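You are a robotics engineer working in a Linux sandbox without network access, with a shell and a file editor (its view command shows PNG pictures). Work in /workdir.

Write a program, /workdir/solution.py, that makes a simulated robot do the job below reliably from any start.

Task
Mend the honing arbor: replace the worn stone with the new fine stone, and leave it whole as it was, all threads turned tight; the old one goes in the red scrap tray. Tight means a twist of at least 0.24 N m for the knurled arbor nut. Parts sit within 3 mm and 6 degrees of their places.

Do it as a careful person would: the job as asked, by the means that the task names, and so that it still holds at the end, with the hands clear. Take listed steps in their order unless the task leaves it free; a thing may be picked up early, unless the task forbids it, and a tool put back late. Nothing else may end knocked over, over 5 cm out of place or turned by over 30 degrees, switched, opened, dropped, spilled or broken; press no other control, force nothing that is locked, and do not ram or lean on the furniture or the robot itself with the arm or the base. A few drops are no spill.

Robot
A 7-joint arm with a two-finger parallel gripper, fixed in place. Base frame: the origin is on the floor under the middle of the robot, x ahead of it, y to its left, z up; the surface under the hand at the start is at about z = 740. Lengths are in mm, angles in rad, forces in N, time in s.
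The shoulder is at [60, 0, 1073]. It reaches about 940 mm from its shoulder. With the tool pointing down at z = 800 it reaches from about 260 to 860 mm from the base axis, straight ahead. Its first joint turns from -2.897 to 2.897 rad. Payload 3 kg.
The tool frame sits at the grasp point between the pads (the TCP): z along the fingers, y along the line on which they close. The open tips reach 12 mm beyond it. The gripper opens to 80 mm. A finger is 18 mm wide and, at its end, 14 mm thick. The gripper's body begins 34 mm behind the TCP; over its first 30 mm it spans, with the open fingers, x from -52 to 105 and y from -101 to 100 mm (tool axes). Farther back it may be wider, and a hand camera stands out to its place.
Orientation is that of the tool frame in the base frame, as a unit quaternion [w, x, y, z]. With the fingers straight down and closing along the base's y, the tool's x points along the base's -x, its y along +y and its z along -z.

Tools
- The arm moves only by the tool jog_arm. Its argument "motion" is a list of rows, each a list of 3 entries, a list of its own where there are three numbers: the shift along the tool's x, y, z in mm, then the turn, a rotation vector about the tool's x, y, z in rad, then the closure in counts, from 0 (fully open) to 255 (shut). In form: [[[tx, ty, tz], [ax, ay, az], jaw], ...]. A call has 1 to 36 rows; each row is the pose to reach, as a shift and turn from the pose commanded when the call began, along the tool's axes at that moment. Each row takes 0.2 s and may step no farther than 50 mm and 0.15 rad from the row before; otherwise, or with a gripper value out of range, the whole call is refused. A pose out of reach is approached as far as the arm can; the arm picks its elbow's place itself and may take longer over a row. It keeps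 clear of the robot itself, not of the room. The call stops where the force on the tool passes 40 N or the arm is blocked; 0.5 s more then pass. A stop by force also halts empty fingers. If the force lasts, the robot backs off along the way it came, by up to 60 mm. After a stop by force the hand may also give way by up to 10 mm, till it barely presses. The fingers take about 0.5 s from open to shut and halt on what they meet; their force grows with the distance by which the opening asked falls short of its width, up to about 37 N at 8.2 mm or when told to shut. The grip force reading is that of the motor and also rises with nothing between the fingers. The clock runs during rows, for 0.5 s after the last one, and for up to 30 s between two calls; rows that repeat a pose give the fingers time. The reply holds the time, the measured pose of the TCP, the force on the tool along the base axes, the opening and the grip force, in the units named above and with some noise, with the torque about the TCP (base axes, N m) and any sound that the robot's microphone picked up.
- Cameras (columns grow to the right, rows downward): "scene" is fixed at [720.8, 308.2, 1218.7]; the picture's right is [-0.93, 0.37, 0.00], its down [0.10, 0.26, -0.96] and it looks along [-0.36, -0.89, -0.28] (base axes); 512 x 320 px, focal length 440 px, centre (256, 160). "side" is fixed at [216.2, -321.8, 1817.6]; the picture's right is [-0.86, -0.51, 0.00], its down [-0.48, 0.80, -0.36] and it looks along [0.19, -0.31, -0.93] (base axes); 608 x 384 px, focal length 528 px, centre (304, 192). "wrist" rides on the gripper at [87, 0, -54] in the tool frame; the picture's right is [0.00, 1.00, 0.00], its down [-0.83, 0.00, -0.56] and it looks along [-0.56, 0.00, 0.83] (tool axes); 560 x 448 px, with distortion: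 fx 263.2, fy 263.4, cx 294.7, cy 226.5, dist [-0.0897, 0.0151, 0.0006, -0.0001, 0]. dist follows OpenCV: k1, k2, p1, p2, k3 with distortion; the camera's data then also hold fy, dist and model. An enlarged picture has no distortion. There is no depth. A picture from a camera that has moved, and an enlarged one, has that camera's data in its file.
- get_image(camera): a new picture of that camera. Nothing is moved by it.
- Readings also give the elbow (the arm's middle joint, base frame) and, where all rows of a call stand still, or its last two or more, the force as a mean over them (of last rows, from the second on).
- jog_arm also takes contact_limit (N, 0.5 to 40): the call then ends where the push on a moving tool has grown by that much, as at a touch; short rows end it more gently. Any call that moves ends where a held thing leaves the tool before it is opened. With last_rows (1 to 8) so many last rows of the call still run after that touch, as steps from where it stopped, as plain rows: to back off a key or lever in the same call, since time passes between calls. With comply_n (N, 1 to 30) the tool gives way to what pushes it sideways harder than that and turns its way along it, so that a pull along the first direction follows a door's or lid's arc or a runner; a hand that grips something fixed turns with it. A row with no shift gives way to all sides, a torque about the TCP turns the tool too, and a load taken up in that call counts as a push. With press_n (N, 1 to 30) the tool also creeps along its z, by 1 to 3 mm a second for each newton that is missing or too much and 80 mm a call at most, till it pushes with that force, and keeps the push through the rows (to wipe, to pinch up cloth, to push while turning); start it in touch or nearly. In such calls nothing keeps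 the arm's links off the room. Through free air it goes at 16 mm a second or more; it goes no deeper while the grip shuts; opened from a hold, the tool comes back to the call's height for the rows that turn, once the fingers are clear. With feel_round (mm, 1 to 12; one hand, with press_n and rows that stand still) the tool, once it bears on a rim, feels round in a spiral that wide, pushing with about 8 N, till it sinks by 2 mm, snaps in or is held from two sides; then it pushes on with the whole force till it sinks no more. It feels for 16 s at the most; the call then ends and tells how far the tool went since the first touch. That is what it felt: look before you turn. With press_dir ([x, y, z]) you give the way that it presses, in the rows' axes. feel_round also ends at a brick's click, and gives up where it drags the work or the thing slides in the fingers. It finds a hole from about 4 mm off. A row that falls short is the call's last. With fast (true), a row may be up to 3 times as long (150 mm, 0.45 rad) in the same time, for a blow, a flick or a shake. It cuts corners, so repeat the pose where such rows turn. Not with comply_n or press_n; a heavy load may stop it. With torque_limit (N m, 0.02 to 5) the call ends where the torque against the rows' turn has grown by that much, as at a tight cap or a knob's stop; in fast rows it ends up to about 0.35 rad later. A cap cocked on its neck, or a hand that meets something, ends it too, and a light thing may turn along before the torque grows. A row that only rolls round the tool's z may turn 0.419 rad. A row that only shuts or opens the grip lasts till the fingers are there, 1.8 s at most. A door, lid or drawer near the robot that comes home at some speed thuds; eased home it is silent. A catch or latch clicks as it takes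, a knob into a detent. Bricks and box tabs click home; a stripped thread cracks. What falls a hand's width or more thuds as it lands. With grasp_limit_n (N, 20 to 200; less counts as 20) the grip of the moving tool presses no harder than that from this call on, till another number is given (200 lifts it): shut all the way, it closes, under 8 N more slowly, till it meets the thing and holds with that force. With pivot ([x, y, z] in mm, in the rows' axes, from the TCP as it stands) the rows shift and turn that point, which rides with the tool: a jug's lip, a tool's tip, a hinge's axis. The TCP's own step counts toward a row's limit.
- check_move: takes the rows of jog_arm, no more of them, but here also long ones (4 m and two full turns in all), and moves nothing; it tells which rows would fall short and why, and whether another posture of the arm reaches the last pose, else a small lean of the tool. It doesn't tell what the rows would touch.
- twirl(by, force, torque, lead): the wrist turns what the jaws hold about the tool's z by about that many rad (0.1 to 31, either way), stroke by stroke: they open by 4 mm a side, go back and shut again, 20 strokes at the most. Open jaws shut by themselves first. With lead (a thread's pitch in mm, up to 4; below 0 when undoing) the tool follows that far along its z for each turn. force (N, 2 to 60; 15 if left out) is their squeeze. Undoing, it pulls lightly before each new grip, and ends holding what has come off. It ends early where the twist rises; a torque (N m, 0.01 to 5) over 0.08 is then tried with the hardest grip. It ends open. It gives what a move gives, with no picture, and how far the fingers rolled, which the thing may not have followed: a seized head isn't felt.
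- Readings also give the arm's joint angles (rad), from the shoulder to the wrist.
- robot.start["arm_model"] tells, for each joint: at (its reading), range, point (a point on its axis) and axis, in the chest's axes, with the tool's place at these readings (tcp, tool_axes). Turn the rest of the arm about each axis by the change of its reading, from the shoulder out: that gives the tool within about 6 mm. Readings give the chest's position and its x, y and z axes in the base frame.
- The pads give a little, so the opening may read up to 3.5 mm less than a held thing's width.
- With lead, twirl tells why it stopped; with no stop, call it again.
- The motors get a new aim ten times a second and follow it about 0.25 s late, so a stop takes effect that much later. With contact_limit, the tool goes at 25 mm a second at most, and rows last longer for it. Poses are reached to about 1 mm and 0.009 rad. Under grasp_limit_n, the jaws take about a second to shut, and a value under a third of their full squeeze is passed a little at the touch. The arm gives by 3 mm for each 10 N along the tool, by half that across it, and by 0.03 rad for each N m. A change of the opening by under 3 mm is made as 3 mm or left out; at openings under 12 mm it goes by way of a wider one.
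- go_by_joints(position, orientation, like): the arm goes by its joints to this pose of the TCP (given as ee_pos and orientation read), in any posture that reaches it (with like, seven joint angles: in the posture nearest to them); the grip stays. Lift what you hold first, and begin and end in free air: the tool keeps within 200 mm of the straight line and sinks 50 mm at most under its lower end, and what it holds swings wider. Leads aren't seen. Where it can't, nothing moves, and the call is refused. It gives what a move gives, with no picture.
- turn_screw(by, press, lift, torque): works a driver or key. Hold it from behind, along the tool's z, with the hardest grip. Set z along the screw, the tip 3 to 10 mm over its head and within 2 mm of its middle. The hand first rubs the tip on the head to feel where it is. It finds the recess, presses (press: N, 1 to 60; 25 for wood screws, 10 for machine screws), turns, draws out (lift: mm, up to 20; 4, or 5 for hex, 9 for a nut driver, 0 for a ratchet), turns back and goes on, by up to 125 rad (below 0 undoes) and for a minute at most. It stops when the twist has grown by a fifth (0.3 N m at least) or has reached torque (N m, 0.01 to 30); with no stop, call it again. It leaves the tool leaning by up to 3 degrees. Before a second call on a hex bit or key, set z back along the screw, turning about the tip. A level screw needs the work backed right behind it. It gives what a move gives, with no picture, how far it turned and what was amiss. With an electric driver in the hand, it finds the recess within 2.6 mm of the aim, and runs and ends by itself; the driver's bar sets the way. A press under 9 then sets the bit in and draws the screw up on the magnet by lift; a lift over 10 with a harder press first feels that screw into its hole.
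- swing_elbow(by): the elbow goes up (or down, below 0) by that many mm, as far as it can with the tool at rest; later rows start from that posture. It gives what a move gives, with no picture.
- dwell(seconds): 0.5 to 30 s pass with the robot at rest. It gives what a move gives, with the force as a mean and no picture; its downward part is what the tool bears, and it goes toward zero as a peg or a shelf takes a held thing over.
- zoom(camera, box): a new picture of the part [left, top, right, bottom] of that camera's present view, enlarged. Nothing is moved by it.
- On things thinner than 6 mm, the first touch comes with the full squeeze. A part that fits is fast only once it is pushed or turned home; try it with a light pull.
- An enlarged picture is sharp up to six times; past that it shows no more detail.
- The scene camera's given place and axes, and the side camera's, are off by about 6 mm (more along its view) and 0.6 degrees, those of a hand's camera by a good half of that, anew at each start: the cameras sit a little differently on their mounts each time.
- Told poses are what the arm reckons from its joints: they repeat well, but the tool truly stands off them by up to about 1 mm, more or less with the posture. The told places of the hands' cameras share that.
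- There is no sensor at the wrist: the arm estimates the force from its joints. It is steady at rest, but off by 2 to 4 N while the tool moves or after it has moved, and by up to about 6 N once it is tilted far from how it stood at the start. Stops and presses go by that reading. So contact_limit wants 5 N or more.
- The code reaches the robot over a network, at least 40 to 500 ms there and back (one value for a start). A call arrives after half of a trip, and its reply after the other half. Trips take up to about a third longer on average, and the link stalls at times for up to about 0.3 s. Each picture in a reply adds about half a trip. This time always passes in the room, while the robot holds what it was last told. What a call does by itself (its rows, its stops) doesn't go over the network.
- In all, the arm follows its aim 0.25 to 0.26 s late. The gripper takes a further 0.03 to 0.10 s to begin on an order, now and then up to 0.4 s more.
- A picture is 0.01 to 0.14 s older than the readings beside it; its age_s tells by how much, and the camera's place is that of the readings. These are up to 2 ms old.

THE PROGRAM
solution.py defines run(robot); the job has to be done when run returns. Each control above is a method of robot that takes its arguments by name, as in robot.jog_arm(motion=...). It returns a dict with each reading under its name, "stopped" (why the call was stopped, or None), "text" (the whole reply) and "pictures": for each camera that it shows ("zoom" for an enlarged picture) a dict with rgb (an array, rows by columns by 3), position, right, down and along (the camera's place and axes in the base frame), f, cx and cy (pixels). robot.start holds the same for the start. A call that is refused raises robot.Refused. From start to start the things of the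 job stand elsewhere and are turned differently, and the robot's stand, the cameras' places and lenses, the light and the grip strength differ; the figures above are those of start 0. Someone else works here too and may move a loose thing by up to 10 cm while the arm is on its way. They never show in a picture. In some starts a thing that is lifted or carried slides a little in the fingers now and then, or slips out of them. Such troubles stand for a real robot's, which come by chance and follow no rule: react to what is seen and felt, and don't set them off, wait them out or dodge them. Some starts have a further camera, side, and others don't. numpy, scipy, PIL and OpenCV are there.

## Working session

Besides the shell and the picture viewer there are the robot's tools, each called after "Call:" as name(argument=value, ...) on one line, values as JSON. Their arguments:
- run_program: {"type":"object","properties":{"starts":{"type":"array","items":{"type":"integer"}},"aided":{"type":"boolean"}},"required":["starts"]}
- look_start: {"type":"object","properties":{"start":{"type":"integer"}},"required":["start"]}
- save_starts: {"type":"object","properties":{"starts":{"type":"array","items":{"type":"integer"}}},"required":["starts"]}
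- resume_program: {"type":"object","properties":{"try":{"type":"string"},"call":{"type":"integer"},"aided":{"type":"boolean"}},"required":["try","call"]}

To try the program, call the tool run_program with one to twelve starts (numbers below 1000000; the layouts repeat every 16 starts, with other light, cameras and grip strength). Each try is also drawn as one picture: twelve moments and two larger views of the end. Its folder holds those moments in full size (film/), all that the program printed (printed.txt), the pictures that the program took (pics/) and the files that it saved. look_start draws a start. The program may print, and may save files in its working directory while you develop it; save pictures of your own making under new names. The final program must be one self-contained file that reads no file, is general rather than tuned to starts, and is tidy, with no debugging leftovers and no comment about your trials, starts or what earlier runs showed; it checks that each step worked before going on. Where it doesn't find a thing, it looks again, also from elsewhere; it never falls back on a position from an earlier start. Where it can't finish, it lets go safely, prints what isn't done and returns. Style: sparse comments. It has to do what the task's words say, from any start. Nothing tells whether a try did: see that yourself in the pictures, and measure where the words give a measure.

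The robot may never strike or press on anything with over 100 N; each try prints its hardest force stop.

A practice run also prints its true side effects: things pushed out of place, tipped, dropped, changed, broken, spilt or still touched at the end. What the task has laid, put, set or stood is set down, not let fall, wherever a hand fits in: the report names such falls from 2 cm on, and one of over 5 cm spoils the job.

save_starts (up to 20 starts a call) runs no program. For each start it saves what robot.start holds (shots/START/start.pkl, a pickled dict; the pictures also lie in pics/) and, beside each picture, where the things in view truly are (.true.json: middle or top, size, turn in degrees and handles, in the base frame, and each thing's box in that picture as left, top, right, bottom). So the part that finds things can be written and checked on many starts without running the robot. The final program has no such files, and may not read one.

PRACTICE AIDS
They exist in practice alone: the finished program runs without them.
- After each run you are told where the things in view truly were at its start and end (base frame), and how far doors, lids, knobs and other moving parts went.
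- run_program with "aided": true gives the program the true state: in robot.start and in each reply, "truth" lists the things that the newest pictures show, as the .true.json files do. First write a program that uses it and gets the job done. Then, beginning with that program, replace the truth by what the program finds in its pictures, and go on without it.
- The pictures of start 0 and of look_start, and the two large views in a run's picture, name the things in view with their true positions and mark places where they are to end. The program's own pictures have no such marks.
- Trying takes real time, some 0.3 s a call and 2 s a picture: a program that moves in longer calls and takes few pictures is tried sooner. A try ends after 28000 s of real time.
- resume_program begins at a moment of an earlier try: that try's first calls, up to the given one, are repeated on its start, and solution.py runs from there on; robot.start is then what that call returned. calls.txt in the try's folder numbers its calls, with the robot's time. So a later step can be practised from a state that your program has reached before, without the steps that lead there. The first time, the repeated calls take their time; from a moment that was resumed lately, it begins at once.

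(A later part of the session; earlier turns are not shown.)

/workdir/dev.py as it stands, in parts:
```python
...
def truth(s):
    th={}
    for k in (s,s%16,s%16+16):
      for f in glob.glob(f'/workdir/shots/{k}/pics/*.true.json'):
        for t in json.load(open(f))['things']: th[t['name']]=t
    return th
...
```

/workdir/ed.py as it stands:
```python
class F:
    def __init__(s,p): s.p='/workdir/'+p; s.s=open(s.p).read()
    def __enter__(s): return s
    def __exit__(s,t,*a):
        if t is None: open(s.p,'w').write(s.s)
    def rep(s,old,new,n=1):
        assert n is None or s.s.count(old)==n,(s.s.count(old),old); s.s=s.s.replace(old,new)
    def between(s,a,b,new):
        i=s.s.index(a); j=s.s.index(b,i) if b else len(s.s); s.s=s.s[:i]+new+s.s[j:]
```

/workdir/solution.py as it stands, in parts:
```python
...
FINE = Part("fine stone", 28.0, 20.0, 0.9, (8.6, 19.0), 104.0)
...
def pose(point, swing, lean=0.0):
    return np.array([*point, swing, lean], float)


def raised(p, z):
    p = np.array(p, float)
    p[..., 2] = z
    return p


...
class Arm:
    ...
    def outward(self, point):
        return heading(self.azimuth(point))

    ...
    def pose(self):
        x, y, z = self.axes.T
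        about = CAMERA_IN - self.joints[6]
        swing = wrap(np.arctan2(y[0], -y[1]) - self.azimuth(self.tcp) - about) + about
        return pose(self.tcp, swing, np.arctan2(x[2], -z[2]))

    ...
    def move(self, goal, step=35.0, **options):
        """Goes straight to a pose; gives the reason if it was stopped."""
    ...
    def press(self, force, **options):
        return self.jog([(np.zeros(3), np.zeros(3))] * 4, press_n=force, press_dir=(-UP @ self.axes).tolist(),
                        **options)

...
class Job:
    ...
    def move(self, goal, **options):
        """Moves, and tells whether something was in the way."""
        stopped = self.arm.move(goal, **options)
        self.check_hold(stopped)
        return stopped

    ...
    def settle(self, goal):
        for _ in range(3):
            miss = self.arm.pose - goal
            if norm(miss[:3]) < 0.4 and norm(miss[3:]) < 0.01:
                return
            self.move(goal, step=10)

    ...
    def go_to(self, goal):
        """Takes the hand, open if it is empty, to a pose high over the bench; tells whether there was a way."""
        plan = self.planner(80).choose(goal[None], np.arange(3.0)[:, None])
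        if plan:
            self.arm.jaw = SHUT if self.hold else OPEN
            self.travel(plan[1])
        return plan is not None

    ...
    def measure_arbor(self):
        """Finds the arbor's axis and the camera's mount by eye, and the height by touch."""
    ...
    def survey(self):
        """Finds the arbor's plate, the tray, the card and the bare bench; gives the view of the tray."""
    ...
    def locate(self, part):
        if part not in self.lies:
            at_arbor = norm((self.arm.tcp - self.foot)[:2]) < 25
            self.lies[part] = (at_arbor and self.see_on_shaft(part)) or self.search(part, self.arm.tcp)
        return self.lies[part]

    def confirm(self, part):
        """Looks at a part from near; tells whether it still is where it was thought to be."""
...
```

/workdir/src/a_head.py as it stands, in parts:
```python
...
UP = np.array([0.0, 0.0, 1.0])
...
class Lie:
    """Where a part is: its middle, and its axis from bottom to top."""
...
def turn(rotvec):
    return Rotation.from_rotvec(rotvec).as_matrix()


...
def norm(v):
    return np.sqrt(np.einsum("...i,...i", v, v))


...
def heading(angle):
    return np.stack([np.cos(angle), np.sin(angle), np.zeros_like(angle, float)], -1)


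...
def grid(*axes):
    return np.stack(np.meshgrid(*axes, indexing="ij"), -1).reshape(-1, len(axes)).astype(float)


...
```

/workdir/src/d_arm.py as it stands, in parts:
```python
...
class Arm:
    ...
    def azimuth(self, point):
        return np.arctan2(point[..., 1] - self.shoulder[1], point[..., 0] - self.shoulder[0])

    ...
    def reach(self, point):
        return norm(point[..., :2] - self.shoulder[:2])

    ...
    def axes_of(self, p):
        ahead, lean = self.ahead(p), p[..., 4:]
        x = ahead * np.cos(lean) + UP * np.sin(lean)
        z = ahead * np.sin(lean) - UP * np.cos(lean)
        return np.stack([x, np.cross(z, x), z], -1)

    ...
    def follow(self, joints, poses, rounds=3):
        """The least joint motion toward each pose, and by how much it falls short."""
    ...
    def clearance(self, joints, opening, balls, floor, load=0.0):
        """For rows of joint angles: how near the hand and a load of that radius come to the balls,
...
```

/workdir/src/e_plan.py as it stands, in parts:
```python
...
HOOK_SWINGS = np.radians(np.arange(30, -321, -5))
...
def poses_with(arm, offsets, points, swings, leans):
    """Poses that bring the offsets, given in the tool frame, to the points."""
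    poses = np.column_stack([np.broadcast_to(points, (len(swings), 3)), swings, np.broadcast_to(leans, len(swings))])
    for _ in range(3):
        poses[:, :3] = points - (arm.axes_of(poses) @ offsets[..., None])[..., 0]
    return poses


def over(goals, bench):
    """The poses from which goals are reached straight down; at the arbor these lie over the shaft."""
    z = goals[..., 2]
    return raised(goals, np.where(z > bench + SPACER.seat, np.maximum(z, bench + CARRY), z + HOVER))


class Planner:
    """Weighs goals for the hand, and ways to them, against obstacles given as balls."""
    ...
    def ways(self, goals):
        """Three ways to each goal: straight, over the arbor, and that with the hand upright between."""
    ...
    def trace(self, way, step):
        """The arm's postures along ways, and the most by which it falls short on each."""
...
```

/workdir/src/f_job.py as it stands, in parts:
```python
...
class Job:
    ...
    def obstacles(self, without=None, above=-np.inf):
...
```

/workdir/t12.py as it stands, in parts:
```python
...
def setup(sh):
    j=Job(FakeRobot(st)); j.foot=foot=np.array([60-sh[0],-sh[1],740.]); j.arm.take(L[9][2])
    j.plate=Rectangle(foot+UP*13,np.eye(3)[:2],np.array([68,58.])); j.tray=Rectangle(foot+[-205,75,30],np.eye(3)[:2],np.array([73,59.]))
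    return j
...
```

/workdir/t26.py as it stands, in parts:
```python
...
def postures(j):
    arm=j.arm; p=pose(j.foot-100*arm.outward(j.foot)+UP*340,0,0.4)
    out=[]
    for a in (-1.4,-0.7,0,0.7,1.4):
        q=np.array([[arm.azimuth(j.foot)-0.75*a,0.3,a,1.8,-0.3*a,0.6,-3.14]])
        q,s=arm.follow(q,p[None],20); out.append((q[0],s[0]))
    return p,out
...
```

Call:
run_program(starts=[404,405,54,55,56,57,58,59,60,61,62,63], aided=true)

```text
start 404: the program ran to its end; ended at 702 s after 438 calls; force stops 0; side effects: none; picture: runs/044_start404/film.png
truly, at the start (base frame, mm): wheel flange middle [636.0, 495.0, 805.0], turned -45.0 degrees; coarse stone middle [636.0, 495.0, 820.0], turned -45.0 degrees; brass spacer ring middle [636.0, 495.0, 837.0], turned -45.0 degrees; fine stone middle [716.0, 373.0, 750.0], turned 100.0 degrees; wheel flange middle [636.0, 495.0, 869.0], turned -45.0 degrees; clamping sleeve middle [636.0, 495.0, 883.0], turned -45.0 degrees; knurled arbor nut middle [636.0, 495.0, 900.0], turned -45.0 degrees; worn stone middle [636.0, 495.0, 854.0], turned -45.0 degrees; red scrap tray inside top [544.0, 693.0, 744.0], turned -45.0 degrees
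truly, at the end (base frame, mm): wheel flange middle [636.0, 495.0, 805.0], turned -47.0 degrees; coarse stone middle [636.0, 495.0, 820.0], turned -47.0 degrees; brass spacer ring middle [636.0, 495.0, 837.0], turned -48.0 degrees; fine stone middle [637.0, 495.0, 854.0], turned 91.0 degrees; wheel flange middle [637.0, 495.0, 869.0], turned -109.0 degrees; clamping sleeve middle [636.0, 495.0, 883.0], turned 1.0 degrees; knurled arbor nut middle [636.0, 495.0, 900.0], turned 104.0 degrees; worn stone middle [536.0, 684.0, 754.0], turned -3.0 degrees; red scrap tray inside top [544.0, 693.0, 744.0], turned -45.0 degrees; scrap tray middle [544.0, 693.0, 755.0], turned -45.0 degrees; leaflet middle [795.0, 788.0, 873.0], turned -32.0 degrees
[124] Trying again, since the sleeve slipped out of the fingers.
[435] The nut took a twist of 0.47 N m.
[438] Done.

start 405: the program ran to its end; ended at 636 s after 414 calls; force stops 0; side effects: none; picture: runs/044_start405/film.png
truly, at the start (base frame, mm): wheel flange middle [200.0, 700.0, 805.0], turned 0.0 degrees; coarse stone middle [200.0, 700.0, 820.0], turned 0.0 degrees; brass spacer ring middle [200.0, 700.0, 837.0], turned 0.0 degrees; fine stone middle [336.0, 643.0, 750.0], turned -33.0 degrees; wheel flange middle [200.0, 700.0, 869.0], turned 0.0 degrees; clamping sleeve middle [200.0, 700.0, 883.0], turned 0.0 degrees; knurled arbor nut middle [200.0, 700.0, 900.0], turned 0.0 degrees; worn stone middle [200.0, 700.0, 854.0], turned 0.0 degrees; red scrap tray inside top [-5.0, 775.0, 744.0], turned 0.0 degrees
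truly, at the end (base frame, mm): wheel flange middle [200.0, 700.0, 805.0], turned -2.0 degrees; coarse stone middle [200.0, 700.0, 820.0], turned -2.0 degrees; brass spacer ring middle [200.0, 700.0, 837.0], turned -2.0 degrees; fine stone middle [200.0, 700.0, 854.0], turned -24.0 degrees; wheel flange middle [200.0, 700.0, 869.0], turned -4.0 degrees; clamping sleeve middle [200.0, 700.0, 883.0], turned -19.0 degrees; knurled arbor nut middle [200.0, 700.0, 900.0], turned 58.0 degrees; worn stone middle [-5.0, 777.0, 754.0], turned -149.0 degrees; red scrap tray inside top [-5.0, 775.0, 744.0], turned 0.0 degrees; scrap tray middle [-5.0, 775.0, 755.0], turned 0.0 degrees; leaflet middle [273.0, 1008.0, 873.0], turned 0.0 degrees
[411] The nut took a twist of 0.53 N m.
[414] Done.

start 54: the program ran to its end; ended at 667 s after 424 calls; force stops 0; side effects: none; picture: runs/044_start54/film.png
truly, at the start (base frame, mm): wheel flange middle [495.0, 566.0, 805.0], turned -45.0 degrees; coarse stone middle [495.0, 566.0, 820.0], turned -45.0 degrees; brass spacer ring middle [495.0, 566.0, 837.0], turned -45.0 degrees; fine stone middle [495.0, 420.0, 750.0], turned 148.0 degrees; wheel flange middle [495.0, 566.0, 869.0], turned -45.0 degrees; clamping sleeve middle [495.0, 566.0, 883.0], turned -45.0 degrees; knurled arbor nut middle [495.0, 566.0, 900.0], turned -45.0 degrees; worn stone middle [495.0, 566.0, 854.0], turned -45.0 degrees; red scrap tray inside top [403.0, 764.0, 744.0], turned -45.0 degrees
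truly, at the end (base frame, mm): wheel flange middle [495.0, 566.0, 805.0], turned -47.0 degrees; coarse stone middle [495.0, 566.0, 820.0], turned -47.0 degrees; brass spacer ring middle [495.0, 566.0, 837.0], turned -48.0 degrees; fine stone middle [495.0, 566.0, 854.0], turned 93.0 degrees; wheel flange middle [495.0, 566.0, 869.0], turned -64.0 degrees; clamping sleeve middle [495.0, 566.0, 883.0], turned -40.0 degrees; knurled arbor nut middle [495.0, 566.0, 900.0], turned 76.0 degrees; worn stone middle [395.0, 756.0, 754.0], turned -50.0 degrees; red scrap tray inside top [403.0, 764.0, 744.0], turned -45.0 degrees; scrap tray middle [403.0, 764.0, 755.0], turned -45.0 degrees; leaflet middle [715.0, 788.0, 873.0], turned -56.0 degrees
[421] The nut took a twist of 0.45 N m.
[424] Done.

start 55: the program ran to its end; ended at 784 s after 442 calls; force stops 0; side effects: none; picture: runs/044_start55/film.png
truly, at the start (base frame, mm): wheel flange middle [750.0, -100.0, 805.0], turned -90.0 degrees; coarse stone middle [750.0, -100.0, 820.0], turned -90.0 degrees; brass spacer ring middle [750.0, -100.0, 837.0], turned -90.0 degrees; fine stone middle [652.0, -98.0, 750.0], turned -88.0 degrees; wheel flange middle [750.0, -100.0, 869.0], turned -90.0 degrees; clamping sleeve middle [750.0, -100.0, 883.0], turned -90.0 degrees; knurled arbor nut middle [750.0, -100.0, 900.0], turned -90.0 degrees; worn stone middle [750.0, -100.0, 854.0], turned -90.0 degrees; red scrap tray inside top [825.0, 105.0, 744.0], turned -90.0 degrees
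truly, at the end (base frame, mm): coarse stone middle [750.0, -100.0, 820.0], turned -93.0 degrees; fine stone middle [750.0, -100.0, 854.0], turned -151.0 degrees; wheel flange middle [750.0, -100.0, 869.0], turned -126.0 degrees; clamping sleeve middle [750.0, -100.0, 883.0], turned -128.0 degrees; knurled arbor nut middle [750.0, -100.0, 900.0], turned 25.0 degrees; worn stone middle [826.0, 104.0, 754.0], turned -148.0 degrees; red scrap tray inside top [825.0, 105.0, 744.0], turned -90.0 degrees; scrap tray middle [825.0, 105.0, 755.0], turned -90.0 degrees; leaflet middle [1119.0, -148.0, 873.0], turned -99.0 degrees
[439] The nut took a twist of 0.47 N m.
[442] Done.

start 56: the program ran to its end; ended at 783 s after 418 calls; force stops 0; side effects: none; picture: runs/044_start56/film.png
truly, at the start (base frame, mm): wheel flange middle [200.0, 700.0, 805.0], turned 0.0 degrees; coarse stone middle [200.0, 700.0, 820.0], turned 0.0 degrees; brass spacer ring middle [200.0, 700.0, 837.0], turned 0.0 degrees; fine stone middle [264.0, 544.0, 750.0], turned -118.0 degrees; wheel flange middle [200.0, 700.0, 869.0], turned 0.0 degrees; clamping sleeve middle [200.0, 700.0, 883.0], turned 0.0 degrees; knurled arbor nut middle [200.0, 700.0, 900.0], turned 0.0 degrees; worn stone middle [200.0, 700.0, 854.0], turned 0.0 degrees; red scrap tray inside top [-5.0, 775.0, 744.0], turned 0.0 degrees
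truly, at the end (base frame, mm): wheel flange middle [200.0, 700.0, 805.0], turned -2.0 degrees; coarse stone middle [200.0, 700.0, 820.0], turned -2.0 degrees; brass spacer ring middle [200.0, 700.0, 837.0], turned -2.0 degrees; fine stone middle [200.0, 700.0, 854.0], turned -157.0 degrees; wheel flange middle [200.0, 700.0, 869.0], turned -33.0 degrees; clamping sleeve middle [200.0, 700.0, 883.0], turned -5.0 degrees; knurled arbor nut middle [200.0, 700.0, 900.0], turned 178.0 degrees; worn stone middle [-5.0, 775.0, 754.0], turned -152.0 degrees; red scrap tray inside top [-5.0, 775.0, 744.0], turned 0.0 degrees; scrap tray middle [-5.0, 775.0, 755.0], turned 0.0 degrees; leaflet middle [259.0, 1009.0, 873.0], turned -10.0 degrees
[415] The nut took a twist of 0.51 N m.
[418] Done.

start 57: the program ran to its end; ended at 688 s after 454 calls; force stops 0; side effects: none; picture: runs/044_start57/film.png
truly, at the start (base frame, mm): wheel flange middle [636.0, 424.0, 805.0], turned -45.0 degrees; coarse stone middle [636.0, 424.0, 820.0], turned -45.0 degrees; brass spacer ring middle [636.0, 424.0, 837.0], turned -45.0 degrees; fine stone middle [726.0, 475.0, 750.0], turned 40.0 degrees; wheel flange middle [636.0, 424.0, 869.0], turned -45.0 degrees; clamping sleeve middle [636.0, 424.0, 883.0], turned -45.0 degrees; knurled arbor nut middle [636.0, 424.0, 900.0], turned -45.0 degrees; worn stone middle [636.0, 424.0, 854.0], turned -45.0 degrees; red scrap tray inside top [544.0, 622.0, 744.0], turned -45.0 degrees
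truly, at the end (base frame, mm): coarse stone middle [636.0, 424.0, 820.0], turned -47.0 degrees; fine stone middle [636.0, 424.0, 854.0], turned 39.0 degrees; wheel flange middle [636.0, 424.0, 869.0], turned -49.0 degrees; clamping sleeve middle [637.0, 424.0, 883.0], turned -36.0 degrees; knurled arbor nut middle [636.0, 424.0, 900.0], turned 42.0 degrees; worn stone middle [545.0, 621.0, 754.0], turned -120.0 degrees; red scrap tray inside top [544.0, 622.0, 744.0], turned -45.0 degrees; scrap tray middle [544.0, 622.0, 755.0], turned -45.0 degrees
[451] The nut took a twist of 0.58 N m.
[454] Done.

start 58: the program ran to its end; ended at 648 s after 415 calls; force stops 0; side effects: none; picture: runs/044_start58/film.png
truly, at the start (base frame, mm): coarse stone middle [354.0, -636.0, 820.0], turned -135.0 degrees; brass spacer ring middle [354.0, -636.0, 837.0], turned -135.0 degrees; fine stone middle [222.0, -853.0, 750.0], turned -137.0 degrees; wheel flange middle [354.0, -636.0, 869.0], turned -135.0 degrees; clamping sleeve middle [354.0, -636.0, 883.0], turned -135.0 degrees; knurled arbor nut middle [354.0, -636.0, 900.0], turned -135.0 degrees; worn stone middle [354.0, -636.0, 854.0], turned -135.0 degrees; red scrap tray inside top [552.0, -544.0, 744.0], turned -135.0 degrees
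truly, at the end (base frame, mm): coarse stone middle [353.0, -636.0, 820.0], turned -137.0 degrees; brass spacer ring middle [353.0, -636.0, 837.0], turned -138.0 degrees; fine stone middle [353.0, -637.0, 854.0], turned -97.0 degrees; wheel flange middle [354.0, -636.0, 869.0], turned -152.0 degrees; clamping sleeve middle [354.0, -637.0, 883.0], turned -120.0 degrees; knurled arbor nut middle [354.0, -636.0, 900.0], turned -20.0 degrees; worn stone middle [551.0, -547.0, 754.0], turned 18.0 degrees; red scrap tray inside top [552.0, -544.0, 744.0], turned -135.0 degrees; leaflet middle [531.0, -852.0, 873.0], turned -140.0 degrees; scrap tray middle [552.0, -544.0, 755.0], turned -135.0 degrees
[121] Trying again, since the sleeve slipped out of the fingers.
[412] The nut took a twist of 0.63 N m.
[415] Done.

start 59: the program ran to its end; ended at 850 s after 519 calls; force stops 0; side effects: none; picture: runs/044_start59/film.png
truly, at the start (base frame, mm): wheel flange middle [354.0, -636.0, 805.0], turned -135.0 degrees; coarse stone middle [354.0, -636.0, 820.0], turned -135.0 degrees; brass spacer ring middle [354.0, -636.0, 837.0], turned -135.0 degrees; fine stone middle [238.0, -680.0, 750.0], turned -82.0 degrees; wheel flange middle [354.0, -636.0, 869.0], turned -135.0 degrees; clamping sleeve middle [354.0, -636.0, 883.0], turned -135.0 degrees; knurled arbor nut middle [354.0, -636.0, 900.0], turned -135.0 degrees; worn stone middle [354.0, -636.0, 854.0], turned -135.0 degrees; red scrap tray inside top [552.0, -544.0, 744.0], turned -135.0 degrees
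truly, at the end (base frame, mm): wheel flange middle [354.0, -636.0, 805.0], turned -137.0 degrees; coarse stone middle [354.0, -636.0, 820.0], turned -137.0 degrees; brass spacer ring middle [354.0, -636.0, 837.0], turned -138.0 degrees; fine stone middle [354.0, -637.0, 854.0], turned -81.0 degrees; wheel flange middle [354.0, -636.0, 869.0], turned -128.0 degrees; clamping sleeve middle [354.0, -637.0, 883.0], turned -177.0 degrees; knurled arbor nut middle [354.0, -636.0, 900.0], turned -20.0 degrees; worn stone middle [551.0, -546.0, 754.0], turned 170.0 degrees; red scrap tray inside top [552.0, -544.0, 744.0], turned -135.0 degrees; scrap tray middle [552.0, -544.0, 755.0], turned -135.0 degrees; leaflet middle [521.0, -963.0, 873.0], turned -127.0 degrees
[275] Trying again, since the flange slipped out of the fingers.
[352] Trying again, since the sleeve slipped out of the fingers.
[516] The nut took a twist of 0.55 N m.
[519] Done.

start 60: the program ran to its end; ended at 719 s after 465 calls; force stops 0; side effects: none; picture: runs/044_start60/film.png
truly, at the start (base frame, mm): wheel flange middle [700.0, -100.0, 805.0], turned -90.0 degrees; coarse stone middle [700.0, -100.0, 820.0], turned -90.0 degrees; brass spacer ring middle [700.0, -100.0, 837.0], turned -90.0 degrees; fine stone middle [805.0, -236.0, 750.0], turned 126.0 degrees; wheel flange middle [700.0, -100.0, 869.0], turned -90.0 degrees; clamping sleeve middle [700.0, -100.0, 883.0], turned -90.0 degrees; knurled arbor nut middle [700.0, -100.0, 900.0], turned -90.0 degrees; worn stone middle [700.0, -100.0, 854.0], turned -90.0 degrees; red scrap tray inside top [775.0, 105.0, 744.0], turned -90.0 degrees
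truly, at the end (base frame, mm): wheel flange middle [700.0, -100.0, 805.0], turned -91.0 degrees; coarse stone middle [700.0, -100.0, 820.0], turned -91.0 degrees; brass spacer ring middle [700.0, -100.0, 837.0], turned -92.0 degrees; fine stone middle [700.0, -100.0, 854.0], turned 130.0 degrees; wheel flange middle [700.0, -100.0, 869.0], turned -92.0 degrees; clamping sleeve middle [700.0, -100.0, 883.0], turned -109.0 degrees; knurled arbor nut middle [700.0, -100.0, 900.0], turned -45.0 degrees; worn stone middle [779.0, 105.0, 754.0], turned -155.0 degrees; red scrap tray inside top [775.0, 105.0, 744.0], turned -90.0 degrees; scrap tray middle [775.0, 105.0, 755.0], turned -90.0 degrees; leaflet middle [1026.0, -158.0, 873.0], turned -104.0 degrees
[202] Trying again, since the worn stone slipped out of the fingers.
[273] Trying again, since the fine stone slipped out of the fingers.
[462] The nut took a twist of 0.62 N m.
[465] Done.

start 61: the program ran to its end; ended at 769 s after 475 calls; force stops 0; side effects: none; picture: runs/044_start61/film.png
truly, at the start (base frame, mm): wheel flange middle [700.0, -100.0, 805.0], turned -90.0 degrees; coarse stone middle [700.0, -100.0, 820.0], turned -90.0 degrees; brass spacer ring middle [700.0, -100.0, 837.0], turned -90.0 degrees; fine stone middle [799.0, -142.0, 750.0], turned -116.0 degrees; wheel flange middle [700.0, -100.0, 869.0], turned -90.0 degrees; clamping sleeve middle [700.0, -100.0, 883.0], turned -90.0 degrees; knurled arbor nut middle [700.0, -100.0, 900.0], turned -90.0 degrees; worn stone middle [700.0, -100.0, 854.0], turned -90.0 degrees; red scrap tray inside top [775.0, 105.0, 744.0], turned -90.0 degrees
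truly, at the end (base frame, mm): wheel flange middle [700.0, -100.0, 805.0], turned -92.0 degrees; coarse stone middle [700.0, -100.0, 820.0], turned -92.0 degrees; brass spacer ring middle [700.0, -100.0, 837.0], turned -93.0 degrees; fine stone middle [700.0, -100.0, 854.0], turned -147.0 degrees; wheel flange middle [700.0, -100.0, 869.0], turned -95.0 degrees; clamping sleeve middle [700.0, -100.0, 883.0], turned -95.0 degrees; knurled arbor nut middle [700.0, -100.0, 900.0], turned 92.0 degrees; worn stone middle [775.0, 104.0, 754.0], turned -118.0 degrees; red scrap tray inside top [775.0, 105.0, 744.0], turned -90.0 degrees; leaflet middle [984.0, -141.0, 873.0], turned -88.0 degrees; scrap tray middle [775.0, 105.0, 755.0], turned -90.0 degrees
[472] The nut took a twist of 0.50 N m.
[475] Done.

start 62: the program ran to its end; ended at 684 s after 425 calls; force stops 0; side effects: none; picture: runs/044_start62/film.png
truly, at the start (base frame, mm): wheel flange middle [636.0, 424.0, 805.0], turned -45.0 degrees; coarse stone middle [636.0, 424.0, 820.0], turned -45.0 degrees; brass spacer ring middle [636.0, 424.0, 837.0], turned -45.0 degrees; fine stone middle [823.0, 451.0, 750.0], turned 117.0 degrees; wheel flange middle [636.0, 424.0, 869.0], turned -45.0 degrees; clamping sleeve middle [636.0, 424.0, 883.0], turned -45.0 degrees; knurled arbor nut middle [636.0, 424.0, 900.0], turned -45.0 degrees; worn stone middle [636.0, 424.0, 854.0], turned -45.0 degrees; red scrap tray inside top [544.0, 622.0, 744.0], turned -45.0 degrees
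truly, at the end (base frame, mm): wheel flange middle [636.0, 424.0, 805.0], turned -47.0 degrees; coarse stone middle [636.0, 424.0, 820.0], turned -47.0 degrees; brass spacer ring middle [636.0, 424.0, 837.0], turned -48.0 degrees; fine stone middle [636.0, 424.0, 854.0], turned 117.0 degrees; wheel flange middle [637.0, 424.0, 869.0], turned -49.0 degrees; clamping sleeve middle [637.0, 424.0, 883.0], turned -136.0 degrees; knurled arbor nut middle [636.0, 424.0, 900.0], turned 41.0 degrees; worn stone middle [544.0, 624.0, 754.0], turned 88.0 degrees; red scrap tray inside top [544.0, 622.0, 744.0], turned -45.0 degrees; scrap tray middle [544.0, 622.0, 755.0], turned -45.0 degrees; leaflet middle [897.0, 677.0, 873.0], turned -37.0 degrees
[121] Trying again, since the sleeve slipped out of the fingers.
[422] The nut took a twist of 0.55 N m.
[425] Done.

start 63: the program ran to its end; ended at 749 s after 513 calls; force stops 0; side effects: none; picture: runs/044_start63/film.png
truly, at the start (base frame, mm): wheel flange middle [750.0, -100.0, 805.0], turned -90.0 degrees; coarse stone middle [750.0, -100.0, 820.0], turned -90.0 degrees; brass spacer ring middle [750.0, -100.0, 837.0], turned -90.0 degrees; fine stone middle [846.0, -152.0, 750.0], turned -60.0 degrees; wheel flange middle [750.0, -100.0, 869.0], turned -90.0 degrees; clamping sleeve middle [750.0, -100.0, 883.0], turned -90.0 degrees; knurled arbor nut middle [750.0, -100.0, 900.0], turned -90.0 degrees; worn stone middle [750.0, -100.0, 854.0], turned -90.0 degrees; red scrap tray inside top [825.0, 105.0, 744.0], turned -90.0 degrees
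truly, at the end (base frame, mm): wheel flange middle [750.0, -100.0, 805.0], turned -92.0 degrees; coarse stone middle [750.0, -100.0, 820.0], turned -92.0 degrees; brass spacer ring middle [750.0, -100.0, 837.0], turned -93.0 degrees; fine stone middle [750.0, -100.0, 854.0], turned -61.0 degrees; wheel flange middle [750.0, -100.0, 869.0], turned -96.0 degrees; clamping sleeve middle [750.0, -100.0, 883.0], turned -107.0 degrees; knurled arbor nut middle [750.0, -100.0, 900.0], turned -38.0 degrees; worn stone middle [827.0, 105.0, 754.0], turned -144.0 degrees; red scrap tray inside top [825.0, 105.0, 744.0], turned -90.0 degrees; scrap tray middle [825.0, 105.0, 755.0], turned -90.0 degrees; leaflet middle [1065.0, -111.0, 873.0], turned -100.0 degrees
[198] Trying again, since the worn stone slipped out of the fingers.
[219] Trying again, since the worn stone slipped out of the fingers.
[347] Trying again, since the sleeve slipped out of the fingers.
[510] The nut took a twist of 0.54 N m.
[513] Done.
```

```bash
cd /workdir && cat > t33.py <<'E'
from dev import *
for s in range(16):
    T=truth(s); f=np.array(T['worn stone']['centre']); yaw=np.radians(T['worn stone']['yaw']); d=np.array(T['fine stone']['centre'])-f
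    loc=turn(-UP*yaw)@d; sh=turn(-UP*yaw)@(np.array([60,0,0])-f); out=-sh[:2]/norm(sh[:2])
    print(s,'bench-frame stone',loc[:2].round(),'shoulder',sh[:2].round(),'reach',norm(sh[:2]).round(),'stone ahead/aside',round(loc[:2]@out),round(np.cross([*out,0],loc)[2]),'stone reach',norm((loc-sh)[:2]).round())
E
python3 t33.py; for t in 22 23 24 25 26; do echo "== t$t"; head -c 1500 t$t.py; done
```

```text
0 bench-frame stone [-27. 123.] shoulder [-243. -657.] reach 700.0 stone ahead/aside 106 68 stone reach 809.0
1 bench-frame stone [136.  69.] shoulder [-107. -707.] reach 715.0 stone ahead/aside 88 -125 stone reach 813.0
2 bench-frame stone [ 12. 128.] shoulder [  93. -708.] reach 714.0 stone ahead/aside 125 -29 stone reach 840.0
3 bench-frame stone [-102.  -85.] shoulder [-107. -707.] reach 715.0 stone ahead/aside -99 88 stone reach 622.0
4 bench-frame stone [143. -30.] shoulder [ -57. -757.] reach 759.0 stone ahead/aside -19 -145 stone reach 755.0
5 bench-frame stone [136. -57.] shoulder [-140. -700.] reach 714.0 stone ahead/aside -29 -145 stone reach 700.0
6 bench-frame stone [ 103. -103.] shoulder [  93. -708.] reach 714.0 stone ahead/aside -116 -89 stone reach 605.0
7 bench-frame stone [ -2. -98.] shoulder [-100. -690.] reach 697.0 stone ahead/aside -97 -12 stone reach 600.0
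8 bench-frame stone [  64. -156.] shoulder [-140. -700.] reach 714.0 stone ahead/aside -140 -93 stone reach 581.0
9 bench-frame stone [ 28. 100.] shoulder [-107. -707.] reach 715.0 stone ahead/aside 103 -12 stone reach 818.0
10 bench-frame stone [247.  60.] shoulder [-242. -658.] reach 701.0 stone ahead/aside 142 -211 stone reach 868.0
11 bench-frame stone [113. -51.] shoulder [-242. -658.] reach 701.0 stone ahead/aside -9 -124 stone reach 703.0
12 bench-frame stone [136. 105.] shoulder [-100. -640.] reach 648.0 stone ahead/aside 125 -118 stone reach 781.0
13 bench-frame stone [42. 99.] shoulder [-100. -640.] reach 648.0 stone ahead/aside 104 -26 stone reach 753.0
14 bench-frame stone [113. 151.] shoulder [-107. -707.] reach 715.0 stone ahead/aside 167 -89 stone reach 886.0
15 bench-frame stone [52. 95.] shoulder [-100. -690.] reach 697.0 stone ahead/aside 101 -38 stone reach 800.0
== t22
from dev import *
for s in range(16):
    th=truth(s); a=np.array(th['worn stone']['centre']); Rm=turn(UP*np.radians(th['worn stone']['yaw']))
    sh=np.array([60,0,0]); f=np.array(th['fine stone']['centre']); out=(a-sh)*[1,1,0]; out/=norm(out); left=np.cross(UP,out)
    print(s,'sh',((sh-a)@Rm)[:2].round(),'fine',((f-a)@Rm)[:2].round(),'rel',np.round([(f-a)@out,(f-a)@left]),'reach',norm((a-sh)[:2]).round(),norm((f-sh)[:2]).round(), 'tray',((th['scrap tray']['centre']-a)@Rm)[:2].round() if 'scrap tray' in th else '', 'card',((th['leaflet']['centre']-a)@Rm)[:2].round() if 'leaflet' in th else '')
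== t23
from t12 import *
SW=np.radians(np.arange(30,-331,-7.5)); LE=np.radians([-30,-24,-16,-9,0,9,16,23,30,36,42,48,55,61])
def code(a):
    sh,x,y=a; j=setup(sh); arm=j.arm
    if abs(x)<98 and abs(y)<88 and norm(np.maximum(np.abs([x,y])-np.array([70,60.]),0))<28: return '  # '
    lie=Lie(j.foot+[x,y,10],UP); ob=j.obstacles(); P=Planner(arm,740,ob,76)
    if arm.reach(lie.centre)>895: return '    '
    P.ways=(lambda w: lambda g: w(g)[2:])(P.ways)
    def best(G):
        post,worst=P.trace(P.ways(over(G,740))[0],60); J,short=arm.follow(post[-1],G,10); ok=(worst<3)&(short<.5)
        return arm.clearance(J[ok],80,ob[norm(ob[:,:2]-j.foot[:2])<110],740).max() if ok.any() else -99
    s,l,h=grid(SW,LE[1:-1],[1]).T
    g=best(grasp_poses(arm,FINE,lie,s,l,h))
    if g>4: return 's%-3d'%g
    s,l,h=grid(SW,LE[np.abs(LE)>0.39],[-47,47]).T
    g=best(poses_with(arm,np.column_stack([-9*np.sign(l),h,12+0*h]),lie.centre+UP*6,s,l))
    return 'h%-3d'%g
if __name__=='__main__':
    xs=range(-75,160,25); ys=range(165,85,-15)
    with Pool() as p:
        R=[np.array(p.map(code,[(sh,x,y) for y in ys for x in xs])).reshape(len(ys),-1) for sh in [(-107,-707),(93,-708),(-57,-757)]]
    for k,y in enumerate(ys): print('%4d'%y,' | '.join(' '.join(r[k]) for r in R))
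== t24
from t12 import *
SW=np.radians(np.arange(30,-331,-15)); LE=np.radians([-30,-23,23,30,38,46,54,62]); RO=np.radians([-30,-15,0,15,30])
_ax=Arm.axes_of
def ax(s,p):
    A=_ax(s,p[...,:5])
    return A@turn(p[...,5:6]*[1,0,0]) if p.shape[-1]>5 else A
Arm.axes_of=ax
C=np.array([[b[i,0],b[j,1],b[k,2]] for b in hand_boxes(80) for i in (0,1) for j in (0,1) for k in (0,1)])
def code(a):
    sh,x,y=a; j=setup(sh); arm=j.arm
    lie=Lie(j.foot+[x,y,10],UP); ob=j.obstacles(); P=Planner(arm,740,ob,76)
    if arm.reach(lie.centre)>895: return ' '*18
    P.ways=(lambda w: lambda g: w(g)[2:])(P.ways)
    s,l,r,h=grid(SW,LE,RO,[-47,47]).T
    G=np.column_stack([np.tile(lie.centre,(len(s),1)),s,l,r]); off=np.column_stack([-9*np.sign(l),h,12+0*h])
    for _ in range(3): G[:,:3]=lie.centre+UP*7-(arm.axes_of(G)@off[...,None])[...,0]
    G=G[(G[:,2]+(arm.axes_of(G)[:,2]@C.T).min(1))>742]
    post,worst=P.trace(P.ways(over(G[:,:5],740))[0][:4],60); J=post[-1]
    for g in np.linspace(np.c_[P.ways(over(G[:,:5],740))[0][3],0*G[:,0]],G,8): J,short=arm.follow(J,g,3)
    J,short=arm.follow(J,G,10); ok=(worst<3)&(short<.5)
    if not ok.any(): return 'X'*18
    c=arm.clearance(J[ok],80,ob[norm(ob[:,:2]-j.foot[:2])<110],740); k=c.argmax()
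    return '%3d(%4d,%3d,%3d) '%(c[k],*np.degrees(G[ok][k,3:]).round())
if __name__=='__main__':
    ys=range(165,100,-15)
    with Pool() as p:
      for sh,xs in [((-107,-707),range(0,130,25)),((-57,-757),range(-25,105,25))]:
        R=np.array(p.map(code,[(sh,x,y) for== t25
from dev import *
r=Run(25,14); job=jobof(r); arm=job.arm; arm.take(r.L[199][2])
Q=np.array([o['joint angles'] for _,_,o in r.L if 'joint angles' in o]); T=np.array([o['ee_pos'] for _,_,o in r.L if 'joint angles' in o])
e=arm.forward(Q)[2]-T; print('fk err',e.mean(0),e.std(0),norm(e).max())
lie=Lie(np.array([823.2,450.6,job.bench+10.]),UP); job.lies={FINE:lie}
P=job.planner(80); near=job.obstacles(FINE,above=job.bench)
def report(H,SW,LE):
  J,w=P.trace(P.ways(over(H,job.bench))[2],30); J=J[-1]; J,short=arm.follow(J,H,12)
  gaps=arm.clearance(J,80,near,job.bench)
  print('     ',' '.join('%-17d'%l for l in LE))
  for i,s in enumerate(SW): print(s,' '.join('%4.0f s%3.0f w%3.0f %.2f|'%(gaps[k],short[k],w[k],J[k,3]) for k in range(i*len(LE),(i+1)*len(LE))))
SW=np.arange(-285,-320,-5); LE=[42,48,55,61,65]
s,l=np.radians(grid(SW,LE).T)
report(poses_with(arm,np.tile([-9,47,12.],(len(s),1)),lie.centre+6*UP,s,l),SW,LE)
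SW=np.arange(-310,-340,-5)
s,l=np.radians(grid(SW,LE).T)
report(grasp_poses(arm,FINE,lie,s,l,0*s),SW,LE)
report(grasp_poses(arm,FINE,lie,s,l,0*s+1),SW,LE)
print(hand_depth(np.radians(LE)), 12*np.cos(np.radians(LE))+9*np.sin(np.radians(LE)))
== t26
from t12 import *
def postures(j):
    arm=j.arm; p=pose(j.foot-100*arm.outward(j.foot)+UP*340,0,0.4)
    out=[]
    for a in (-1.4,-0.7,0,0.7,1.4):
        q=np.array([[arm.azimuth(j.foot)-0.75*a,0.3,a,1.8,-0.3*a,0.6,-3.14]])
        q,s=arm.follow(q,p[None],20); out.append((q[0],s[0]))
    return p,out
def code(a):
    sh,x,y=a; j=setup(sh); arm=j.arm
    lie=Lie(j.foot+[x,y,10],UP); ob=j.obstacles(); P=Planner(arm,740,ob,76)
    if arm.reach(lie.centre)>895: return ' '*20
    p,qs=postures(j); res=[]
    s,l,h=grid(HOOK_SWINGS[::2],HOOK_LEANS,[-47,47]).T
    G=poses_with(arm,np.column_stack([-9*np.sign(l),h,12+0*h]),lie.centre+UP*6,s,l)
    for q,_ in qs:
        arm.joints=q; arm.tcp=p[:3]; arm.axes=arm.axes_of(p); b=-99
        for w in P.ways(over(G,740))[::2]:
            post,worst=P.trace(w,60); J,short=arm.follow(post[-1],G,10); ok=(worst<3)&(short<.5)
            if ok.any(): b=max(b,arm.clearance(J[ok],80,ob[norm(ob[:,:2]-j.foot[:2])<110],740).max())
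        res.append(b)
    return ''.join('%4d'%b for b in res)
if __name__=='__main__':
    print(*postures(setup((-107,-707)))[1],sep='\n')
    ys=range(165,100,-15)
    with Pool() as p:
      for sh,xs in [((-107,-707),range(-10,130,25)),((-57,-757),range(-25,105,25))]:
        R=np.array(p.map(code,[(sh,x,y) for y in ys for x in xs])).reshape(len(ys),-1)
        for k,y in enumerate(ys): print('%4d'%y,' |'.join(R[k]))
```

```bash
cd /workdir && cat t12.py | head -30; time python3 t26.py
```

```text
from dev import *
import time
from multiprocessing import Pool
L=ldlog(8,5); st=dict(L[0][2]); st['pictures']={k:dict(p,rgb=cv2.imdecode(p['rgb'],1)) for k,p in st['pictures'].items()}
def setup(sh):
    j=Job(FakeRobot(st)); j.foot=foot=np.array([60-sh[0],-sh[1],740.]); j.arm.take(L[9][2])
    j.plate=Rectangle(foot+UP*13,np.eye(3)[:2],np.array([68,58.])); j.tray=Rectangle(foot+[-205,75,30],np.eye(3)[:2],np.array([73,59.]))
    return j
def code(a):
    sh,x,y=a; j=setup(sh); arm=j.arm
    if abs(x)<98 and abs(y)<88 and norm(np.maximum(np.abs([x,y])-np.array([70,60.]),0))<28: return '#'
    if abs(x+205)<103 and abs(y-75)<88: return '='
    lie=Lie(j.foot+[x,y,10],UP); ob=j.obstacles(); P=Planner(arm,740,ob,76)
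    s,l,h=grid(SWINGS,LEANS,[0,1]).T
    c=P.weigh(grasp_poses(arm,FINE,lie,s,l,h),ob).min(0)
    if np.isfinite(c[h==0]).any(): return '.'
    if np.isfinite(c).any(): return 's'
    s,l,h=grid(SWINGS,LEANS[np.abs(LEANS)>0.39],[-47,47]).T
    c=P.weigh(poses_with(arm,np.column_stack([-9*np.sign(l),h,12+0*h]),lie.centre+UP*6,s,l),ob).min(0)
    return 'h' if np.isfinite(c).any() else 'X' if arm.reach(lie.centre)<900 else ' '
if __name__=='__main__':
    xs=range(-100,260,25); ys=range(215,-110,-25)
    with Pool() as p:
        R=[np.array(p.map(code,[(sh,x,y) for y in ys for x in xs])).reshape(len(ys),-1) for sh in [(-107,-707),(93,-708),(-57,-757)]]
    for k,y in enumerate(ys): print('%4d'%y,' | '.join(''.join(r[k]) for r in R))
    for s in (0,2,9,13,14,15):
        th=truth(s); a=np.array(th['worn stone']['centre']); Rm=turn(UP*np.radians(th['worn stone']['yaw']))
        print(s,code((((np.array([60,0,0])-a)@Rm)[:2],*((th['fine stone']['centre']-a)@Rm)[:2])))
(array([ 2.82,  0.17, -1.42,  2.14,  0.3 ,  0.59, -3.35]), np.float64(3.25962131218882e-13))
(array([ 2.11,  0.03, -0.69,  2.15,  0.04,  0.57, -3.17]), np.float64(3.6538611798605105e-13))
(array([ 1.42,  0.03,  0.  ,  2.15,  0.  ,  0.57, -3.14]), np.float64(2.9309158964905044e-13))
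(array([ 0.73,  0.03,  0.69,  2.15, -0.04,  0.57, -3.11]), np.float64(4.701041783199771e-13))
(array([ 0.08,  0.13,  1.36,  2.14, -0.22,  0.58, -2.99]), np.float64(3.5610552755316806e-13))
 165   30  25   9  -2  -3 |  10   2  -7 -12 -13 | -10 -12 -12 -12 -12 | -12 -12 -12 -12 -12 |  -9  -9  -9  -3  -1 |                    
 150   32  26  17   6   6 |  19  13  -1  -8  -8 |  -1  -7 -10  -7  -7 | -12 -12 -12  -4  -5 |  -6  -6  -6   0   8 |   9   9   9   9  14
 135   33  28  18  14  14 |  20  14   5   0   0 |   7   1  -8  -1   3 |  -8  -9  -7   3   4 |   2   2   2   9  14 |   4   4   4  22  23
 120   28  25  18  18  13 |  19  14   9   2   0 |   5   3  -2   2  10 |  20  20   2   9  18 |  24  24   2  20  21 |   2   2   2  23  30
 105   16  16  14   9   6 |  17  14   9   5   5 |   8   6   6   6  11 |  23  23  23  10  16 |  28  29   5  22  22 |  30  30  13  31  38
 165                      |                     |                     |                     |                     |                    
 150                      |                     |                     |                     |                     |                    
 135  -12   0   0   0   0 | -12  -9 -10 -12 -13 |                     |                     |                     |                    
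 120    4   7  14   4   2 |  -2   2   2  -6  -9 |  -9  -6  -3  -3  -3 |  -8  -3   0   1   0 |  -8  -5   0  11  12 | -14  -7   5  15  17
 105    8  14  18   9   9 |   4   4   4   1  -1 |  -3  -4  -4   1   4 |  -6  -4   3   5   9 |   0   2   9  16  16 |   2   2  12  24  30
real	0m43.689s
user	1m18.014s
sys	0m0.180s
```

```bash
cd /workdir && cat > t34.py <<'E'
from t26 import *
def code(a):
    sh,x,y=a; j=setup(sh); arm=j.arm
    lie=Lie(j.foot+[x,y,10],UP); ob=j.obstacles(); P=Planner(arm,740,ob,76)
    if arm.reach(lie.centre)>905: return ' '*22
    p,qs=postures(j); best=(-99,0,0,0,0)
    s,l,h,o=grid(HOOK_SWINGS[::2],np.radians([-23,-10,0,10,23,37,51,58]),[-47,47],np.radians([90,135,180,225,270])).T
    G=poses_with(arm,np.column_stack([-9*np.sign(l),h,12+0*h]),lie.centre+UP*10+21*heading(arm.azimuth(lie.centre)+o),s,l)
    for e,(q,_) in enumerate(qs[::2]):
        arm.joints=q; arm.tcp=p[:3]; arm.axes=arm.axes_of(p)
        for w in P.ways(over(G,740))[::2]:
            post,worst=P.trace(w,90); J,short=arm.follow(post[-1],G,10); ok=(worst<4)&(short<.5)
            if ok.any():
                c=arm.clearance(J[ok],80,ob[norm(ob[:,:2]-j.foot[:2])<110],740); k=c.argmax()
                best=max(best,(c[k],*np.degrees([s[ok][k],l[ok][k],o[ok][k]]),e))
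    return '%3d(%4.0f,%3.0f,%3.0f,%d)  '%best
if __name__=='__main__':
    ys=range(165,115,-15)
    with Pool() as p:
      for sh,xs in [((-107,-707),range(15,110,25)),((-57,-757),range(-25,75,25))]:
        R=np.array(p.map(code,[(sh,x,y) for y in ys for x in xs])).reshape(len(ys),-1)
        for k,y in enumerate(ys): print('%4d'%y,' |'.join(R[k]))
E
export OMP_NUM_THREADS=1; time python3 t34.py
```

```text
 165  27( -10, 37,135,0)   |  7( -10, 37,135,0)   |  2( -10, 37,180,2)   |  9( -10, 51,225,2)  
 150  28( -10, 37, 90,0)   | 17( -20, 37,135,0)   | 21(-320, 58,180,0)   | 21( -10, 37,225,2)  
 135  31( -10, 23,135,0)   | 22(-320, 58,270,0)   | 27(-320, 51,225,0)   | 28(-320, 51,135,0)  
 120  32(   0, 10,135,0)   | 18( -20, 23,135,0)   | 27(-320, 51,270,0)   | 37(-320, 37,225,0)  
 165                        |                       |                       |                      
 150                        |                       |                       |                      
 135  11(  10, 37, 90,1)   |  7(   0, 37,135,0)   | -2( -10, 37,180,0)   |  6( -10, 37,225,2)  
 120  25(  10, 23,135,1)   |  9(   0, 23,180,0)   |  6( -10, 23,225,2)   | 13( -30, 23,225,2)  
real	0m49.238s
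user	1m20.177s
sys	0m0.380s
```

```bash
cd /workdir && cat > x.py <<'E'
def run(robot):
    import builtins
    np.set_printoptions(precision=1, suppress=True, linewidth=200)
    globals()['print'] = lambda *a: None
    job = Job(robot); arm = job.arm
    job.measure_arbor(); job.survey(); job.locate(FINE)
    def true():
        return np.array([[*t['centre'], t['tilt']] for t in robot.get_image(camera='wrist')['truth'] if t['name'] == 'fine stone'])
    job.go_to(pose(job.lies[FINE].centre + UP * 210 - 30 * arm.outward(job.lies[FINE].centre), 0, 0.5))
    for lean, side, o, way, force in ((37, 47, 180, 180, 6), (37, -47, 180, 270, 6), (51, 47, 225, 0, 10), (23, -47, 135, 90, 4), (10, 47, 225, 225, 6), (37, 47, 180, 0, 15)):
        job.confirm(FINE); c = job.lies[FINE].centre; before = true()
        az = arm.azimuth(c); corner = np.array([[-9., side, 12]])
        touch = c + UP * 10 + 21 * heading(az + np.radians(o)); shift = 35 * heading(az + np.radians(way))
        a, b = (poses_with(arm, corner, p, np.zeros(1), np.radians([lean]))[0] for p in (touch, touch + shift))
        arm.move(raised(a, a[2] + 50)); arm.move(raised(a, a[2] + 8), step=5, contact_limit=8); job.settle(raised(a, a[2] + 8))
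        arm.move(raised(a, a[2] - 4), step=1, contact_limit=5); t = arm.tcp - a[:3]
        st = arm.move(raised(b, arm.tcp[2]), step=2.5, press_n=force, press_dir=(-UP @ arm.axes).tolist()); e = arm.tcp - b[:3]; F = arm.force
        arm.move(raised(arm.pose, a[2] + 50), step=8)
        builtins.print(lean, side, o, way, force, 'touch', t, 'end', e, F, st, 'wanted', shift, 'got', true() - before)
E
cat src/*.py x.py > solution.py
```

```text
(no output)
```

Call:
run_program(starts=[5], aided=true)

```text
start 5: the program ran to its end; ended at 167 s after 102 calls; force stops 0; side effects: none; picture: runs/045_start5/film.png
truly, at the start (base frame, mm): wheel flange middle [200.0, 700.0, 805.0], turned 0.0 degrees; coarse stone middle [200.0, 700.0, 820.0], turned 0.0 degrees; brass spacer ring middle [200.0, 700.0, 837.0], turned 0.0 degrees; fine stone middle [336.0, 643.0, 750.0], turned -33.0 degrees; wheel flange middle [200.0, 700.0, 869.0], turned 0.0 degrees; clamping sleeve middle [200.0, 700.0, 883.0], turned 0.0 degrees; knurled arbor nut middle [200.0, 700.0, 900.0], turned 0.0 degrees; worn stone middle [200.0, 700.0, 854.0], turned 0.0 degrees; red scrap tray inside top [-5.0, 775.0, 744.0], turned 0.0 degrees; scrap tray middle [-5.0, 775.0, 755.0], turned 0.0 degrees
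truly, at the end (base frame, mm): wheel flange middle [200.0, 700.0, 805.0], turned 0.0 degrees; coarse stone middle [200.0, 700.0, 820.0], turned 0.0 degrees; fine stone middle [395.0, 680.0, 750.0], turned -38.0 degrees; wheel flange middle [200.0, 700.0, 869.0], turned 0.0 degrees; knurled arbor nut middle [200.0, 700.0, 900.0], turned 0.0 degrees; worn stone middle [200.0, 700.0, 854.0], turned 0.0 degrees; red scrap tray inside top [-5.0, 775.0, 744.0], turned 0.0 degrees; leaflet middle [273.0, 1008.0, 873.0], turned 0.0 degrees; scrap tray middle [-5.0, 775.0, 755.0], turned 0.0 degrees
37 47 180 180 6 touch [ 0.3 -0.2 -0.2] end [  0.3   0.2 -19.8] [ 2.   2.1 -0.7] None wanted [-13.8 -32.2   0. ] got [[3. 2. 0. 0.]]
37 -47 180 270 6 touch [-0.  -0.1 -0.2] end [-0.4  0.8 -0.3] [0.5 1.5 6. ] None wanted [ 32.1 -13.9   0. ] got [[ 31. -14.   0.   0.]]
51 47 225 0 10 touch [ 0.1 -0.  -0. ] end [ 0.7  1.1 -1.3] [1.9 1.6 8.1] None wanted [15.4 31.4  0. ] got [[12. 25.  0.  0.]]
23 -47 135 90 4 touch [0.  0.4 0.1] end [-0.3 -0.2 -9.8] [ 2.1  0.2 -1. ] None wanted [-31.4  15.4   0. ] got [[-4.  1.  0.  0.]]
10 47 225 225 6 touch [-0.1 -0.   0.1] end [-0.4  0.4 -5.8] [ 0.4  0.8 -0.8] None wanted [ 11.5 -33.1   0. ] got [[ 3. -6.  0.  0.]]
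37 47 180 0 15 touch [ 0.1  0.  -0.2] end [-0.4 -1.  -1. ] [-2.6 -5.2 14.9] None wanted [15.5 31.4  0. ] got [[14. 29.  0.  0.]]
```

```bash
cd /workdir && python3 - <<'E'
from ed import F
with F('x.py') as f:
    f.between('((37, 47, 180, 180, 6)',':\n','((37, 47, 180, 180, 15), (37, -47, 135, 90, 15), (51, 47, 225, 225, 20), (23, -47, 135, 135, 10), (10, 47, 225, 225, 15), (37, 47, 180, 225, 25))')
    f.rep("        st = arm.move(","        arm.press(force)\n        st = arm.move(")
E
cat src/*.py x.py > solution.py
```

```text
(no output)
```

Call:
run_program(starts=[5], aided=true)

```text
start 5: the program ran to its end; ended at 187 s after 120 calls; force stops 5, the hardest at 51 N; side effects: none; picture: runs/046_start5/film.png
truly, at the start (base frame, mm): wheel flange middle [200.0, 700.0, 805.0], turned 0.0 degrees; coarse stone middle [200.0, 700.0, 820.0], turned 0.0 degrees; brass spacer ring middle [200.0, 700.0, 837.0], turned 0.0 degrees; fine stone middle [336.0, 643.0, 750.0], turned -33.0 degrees; wheel flange middle [200.0, 700.0, 869.0], turned 0.0 degrees; clamping sleeve middle [200.0, 700.0, 883.0], turned 0.0 degrees; knurled arbor nut middle [200.0, 700.0, 900.0], turned 0.0 degrees; worn stone middle [200.0, 700.0, 854.0], turned 0.0 degrees; red scrap tray inside top [-5.0, 775.0, 744.0], turned 0.0 degrees; scrap tray middle [-5.0, 775.0, 755.0], turned 0.0 degrees
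truly, at the end (base frame, mm): coarse stone middle [200.0, 700.0, 820.0], turned 0.0 degrees; brass spacer ring middle [200.0, 700.0, 837.0], turned 0.0 degrees; fine stone middle [323.0, 603.0, 750.0], turned -49.0 degrees; wheel flange middle [200.0, 700.0, 869.0], turned 0.0 degrees; clamping sleeve middle [200.0, 700.0, 883.0], turned 0.0 degrees; knurled arbor nut middle [200.0, 700.0, 900.0], turned 0.0 degrees; worn stone middle [200.0, 700.0, 854.0], turned 0.0 degrees; red scrap tray inside top [-5.0, 775.0, 744.0], turned 0.0 degrees; scrap tray middle [-5.0, 775.0, 755.0], turned 0.0 degrees; leaflet middle [273.0, 1008.0, 873.0], turned 0.0 degrees
37 47 180 180 15 touch [ 0.  -0.2 -0.2] end [  1.1   0.9 -19.5] [3.9 2.3 3.9] None wanted [-13.8 -32.2   0. ] got [[-4. -4.  0.  0.]]
37 -47 135 90 15 touch [-0.4 -0.3 -0.3] end [ 2.7  0.3 -0.7] [ 8.  -1.9 15.6] None wanted [-32.2  13.7   0. ] got [[-32.  15.   0.   0.]]
51 47 225 225 20 touch [-21.6  15.1 135.1] end [ 5.9 -2.  47.4] [1.7 1.1 0.2] None wanted [ 14.7 -31.7   0. ] got [[0. 0. 0. 0.]]
23 -47 135 135 10 touch [-0.3 -0.2 -0.1] end [  2.7  -0.1 -10.4] [6.  1.8 6.3] None wanted [-31.8 -14.7   0. ] got [[ -1. -12.   0.   0.]]
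10 47 225 225 15 touch [-1.3 -0.5  5.7] end [ 0.3  3.7 -0.6] [ 2.1  5.2 14.6] None wanted [ 14.6 -31.8   0. ] got [[ 16. -31.   0.   0.]]
37 47 180 225 25 touch [-0.5  0.3 -0.2] end [-7.2  9.8 -3.3] [ 1.1  1.1 -0.9] stopped in row 11: the force on the tool passed its limit at 40 N (the readings are from after the stop); the commanded pose is now the measured one wanted [ 13.4 -32.3   0. ] got [[ 8. -8.  0.  0.]]
```

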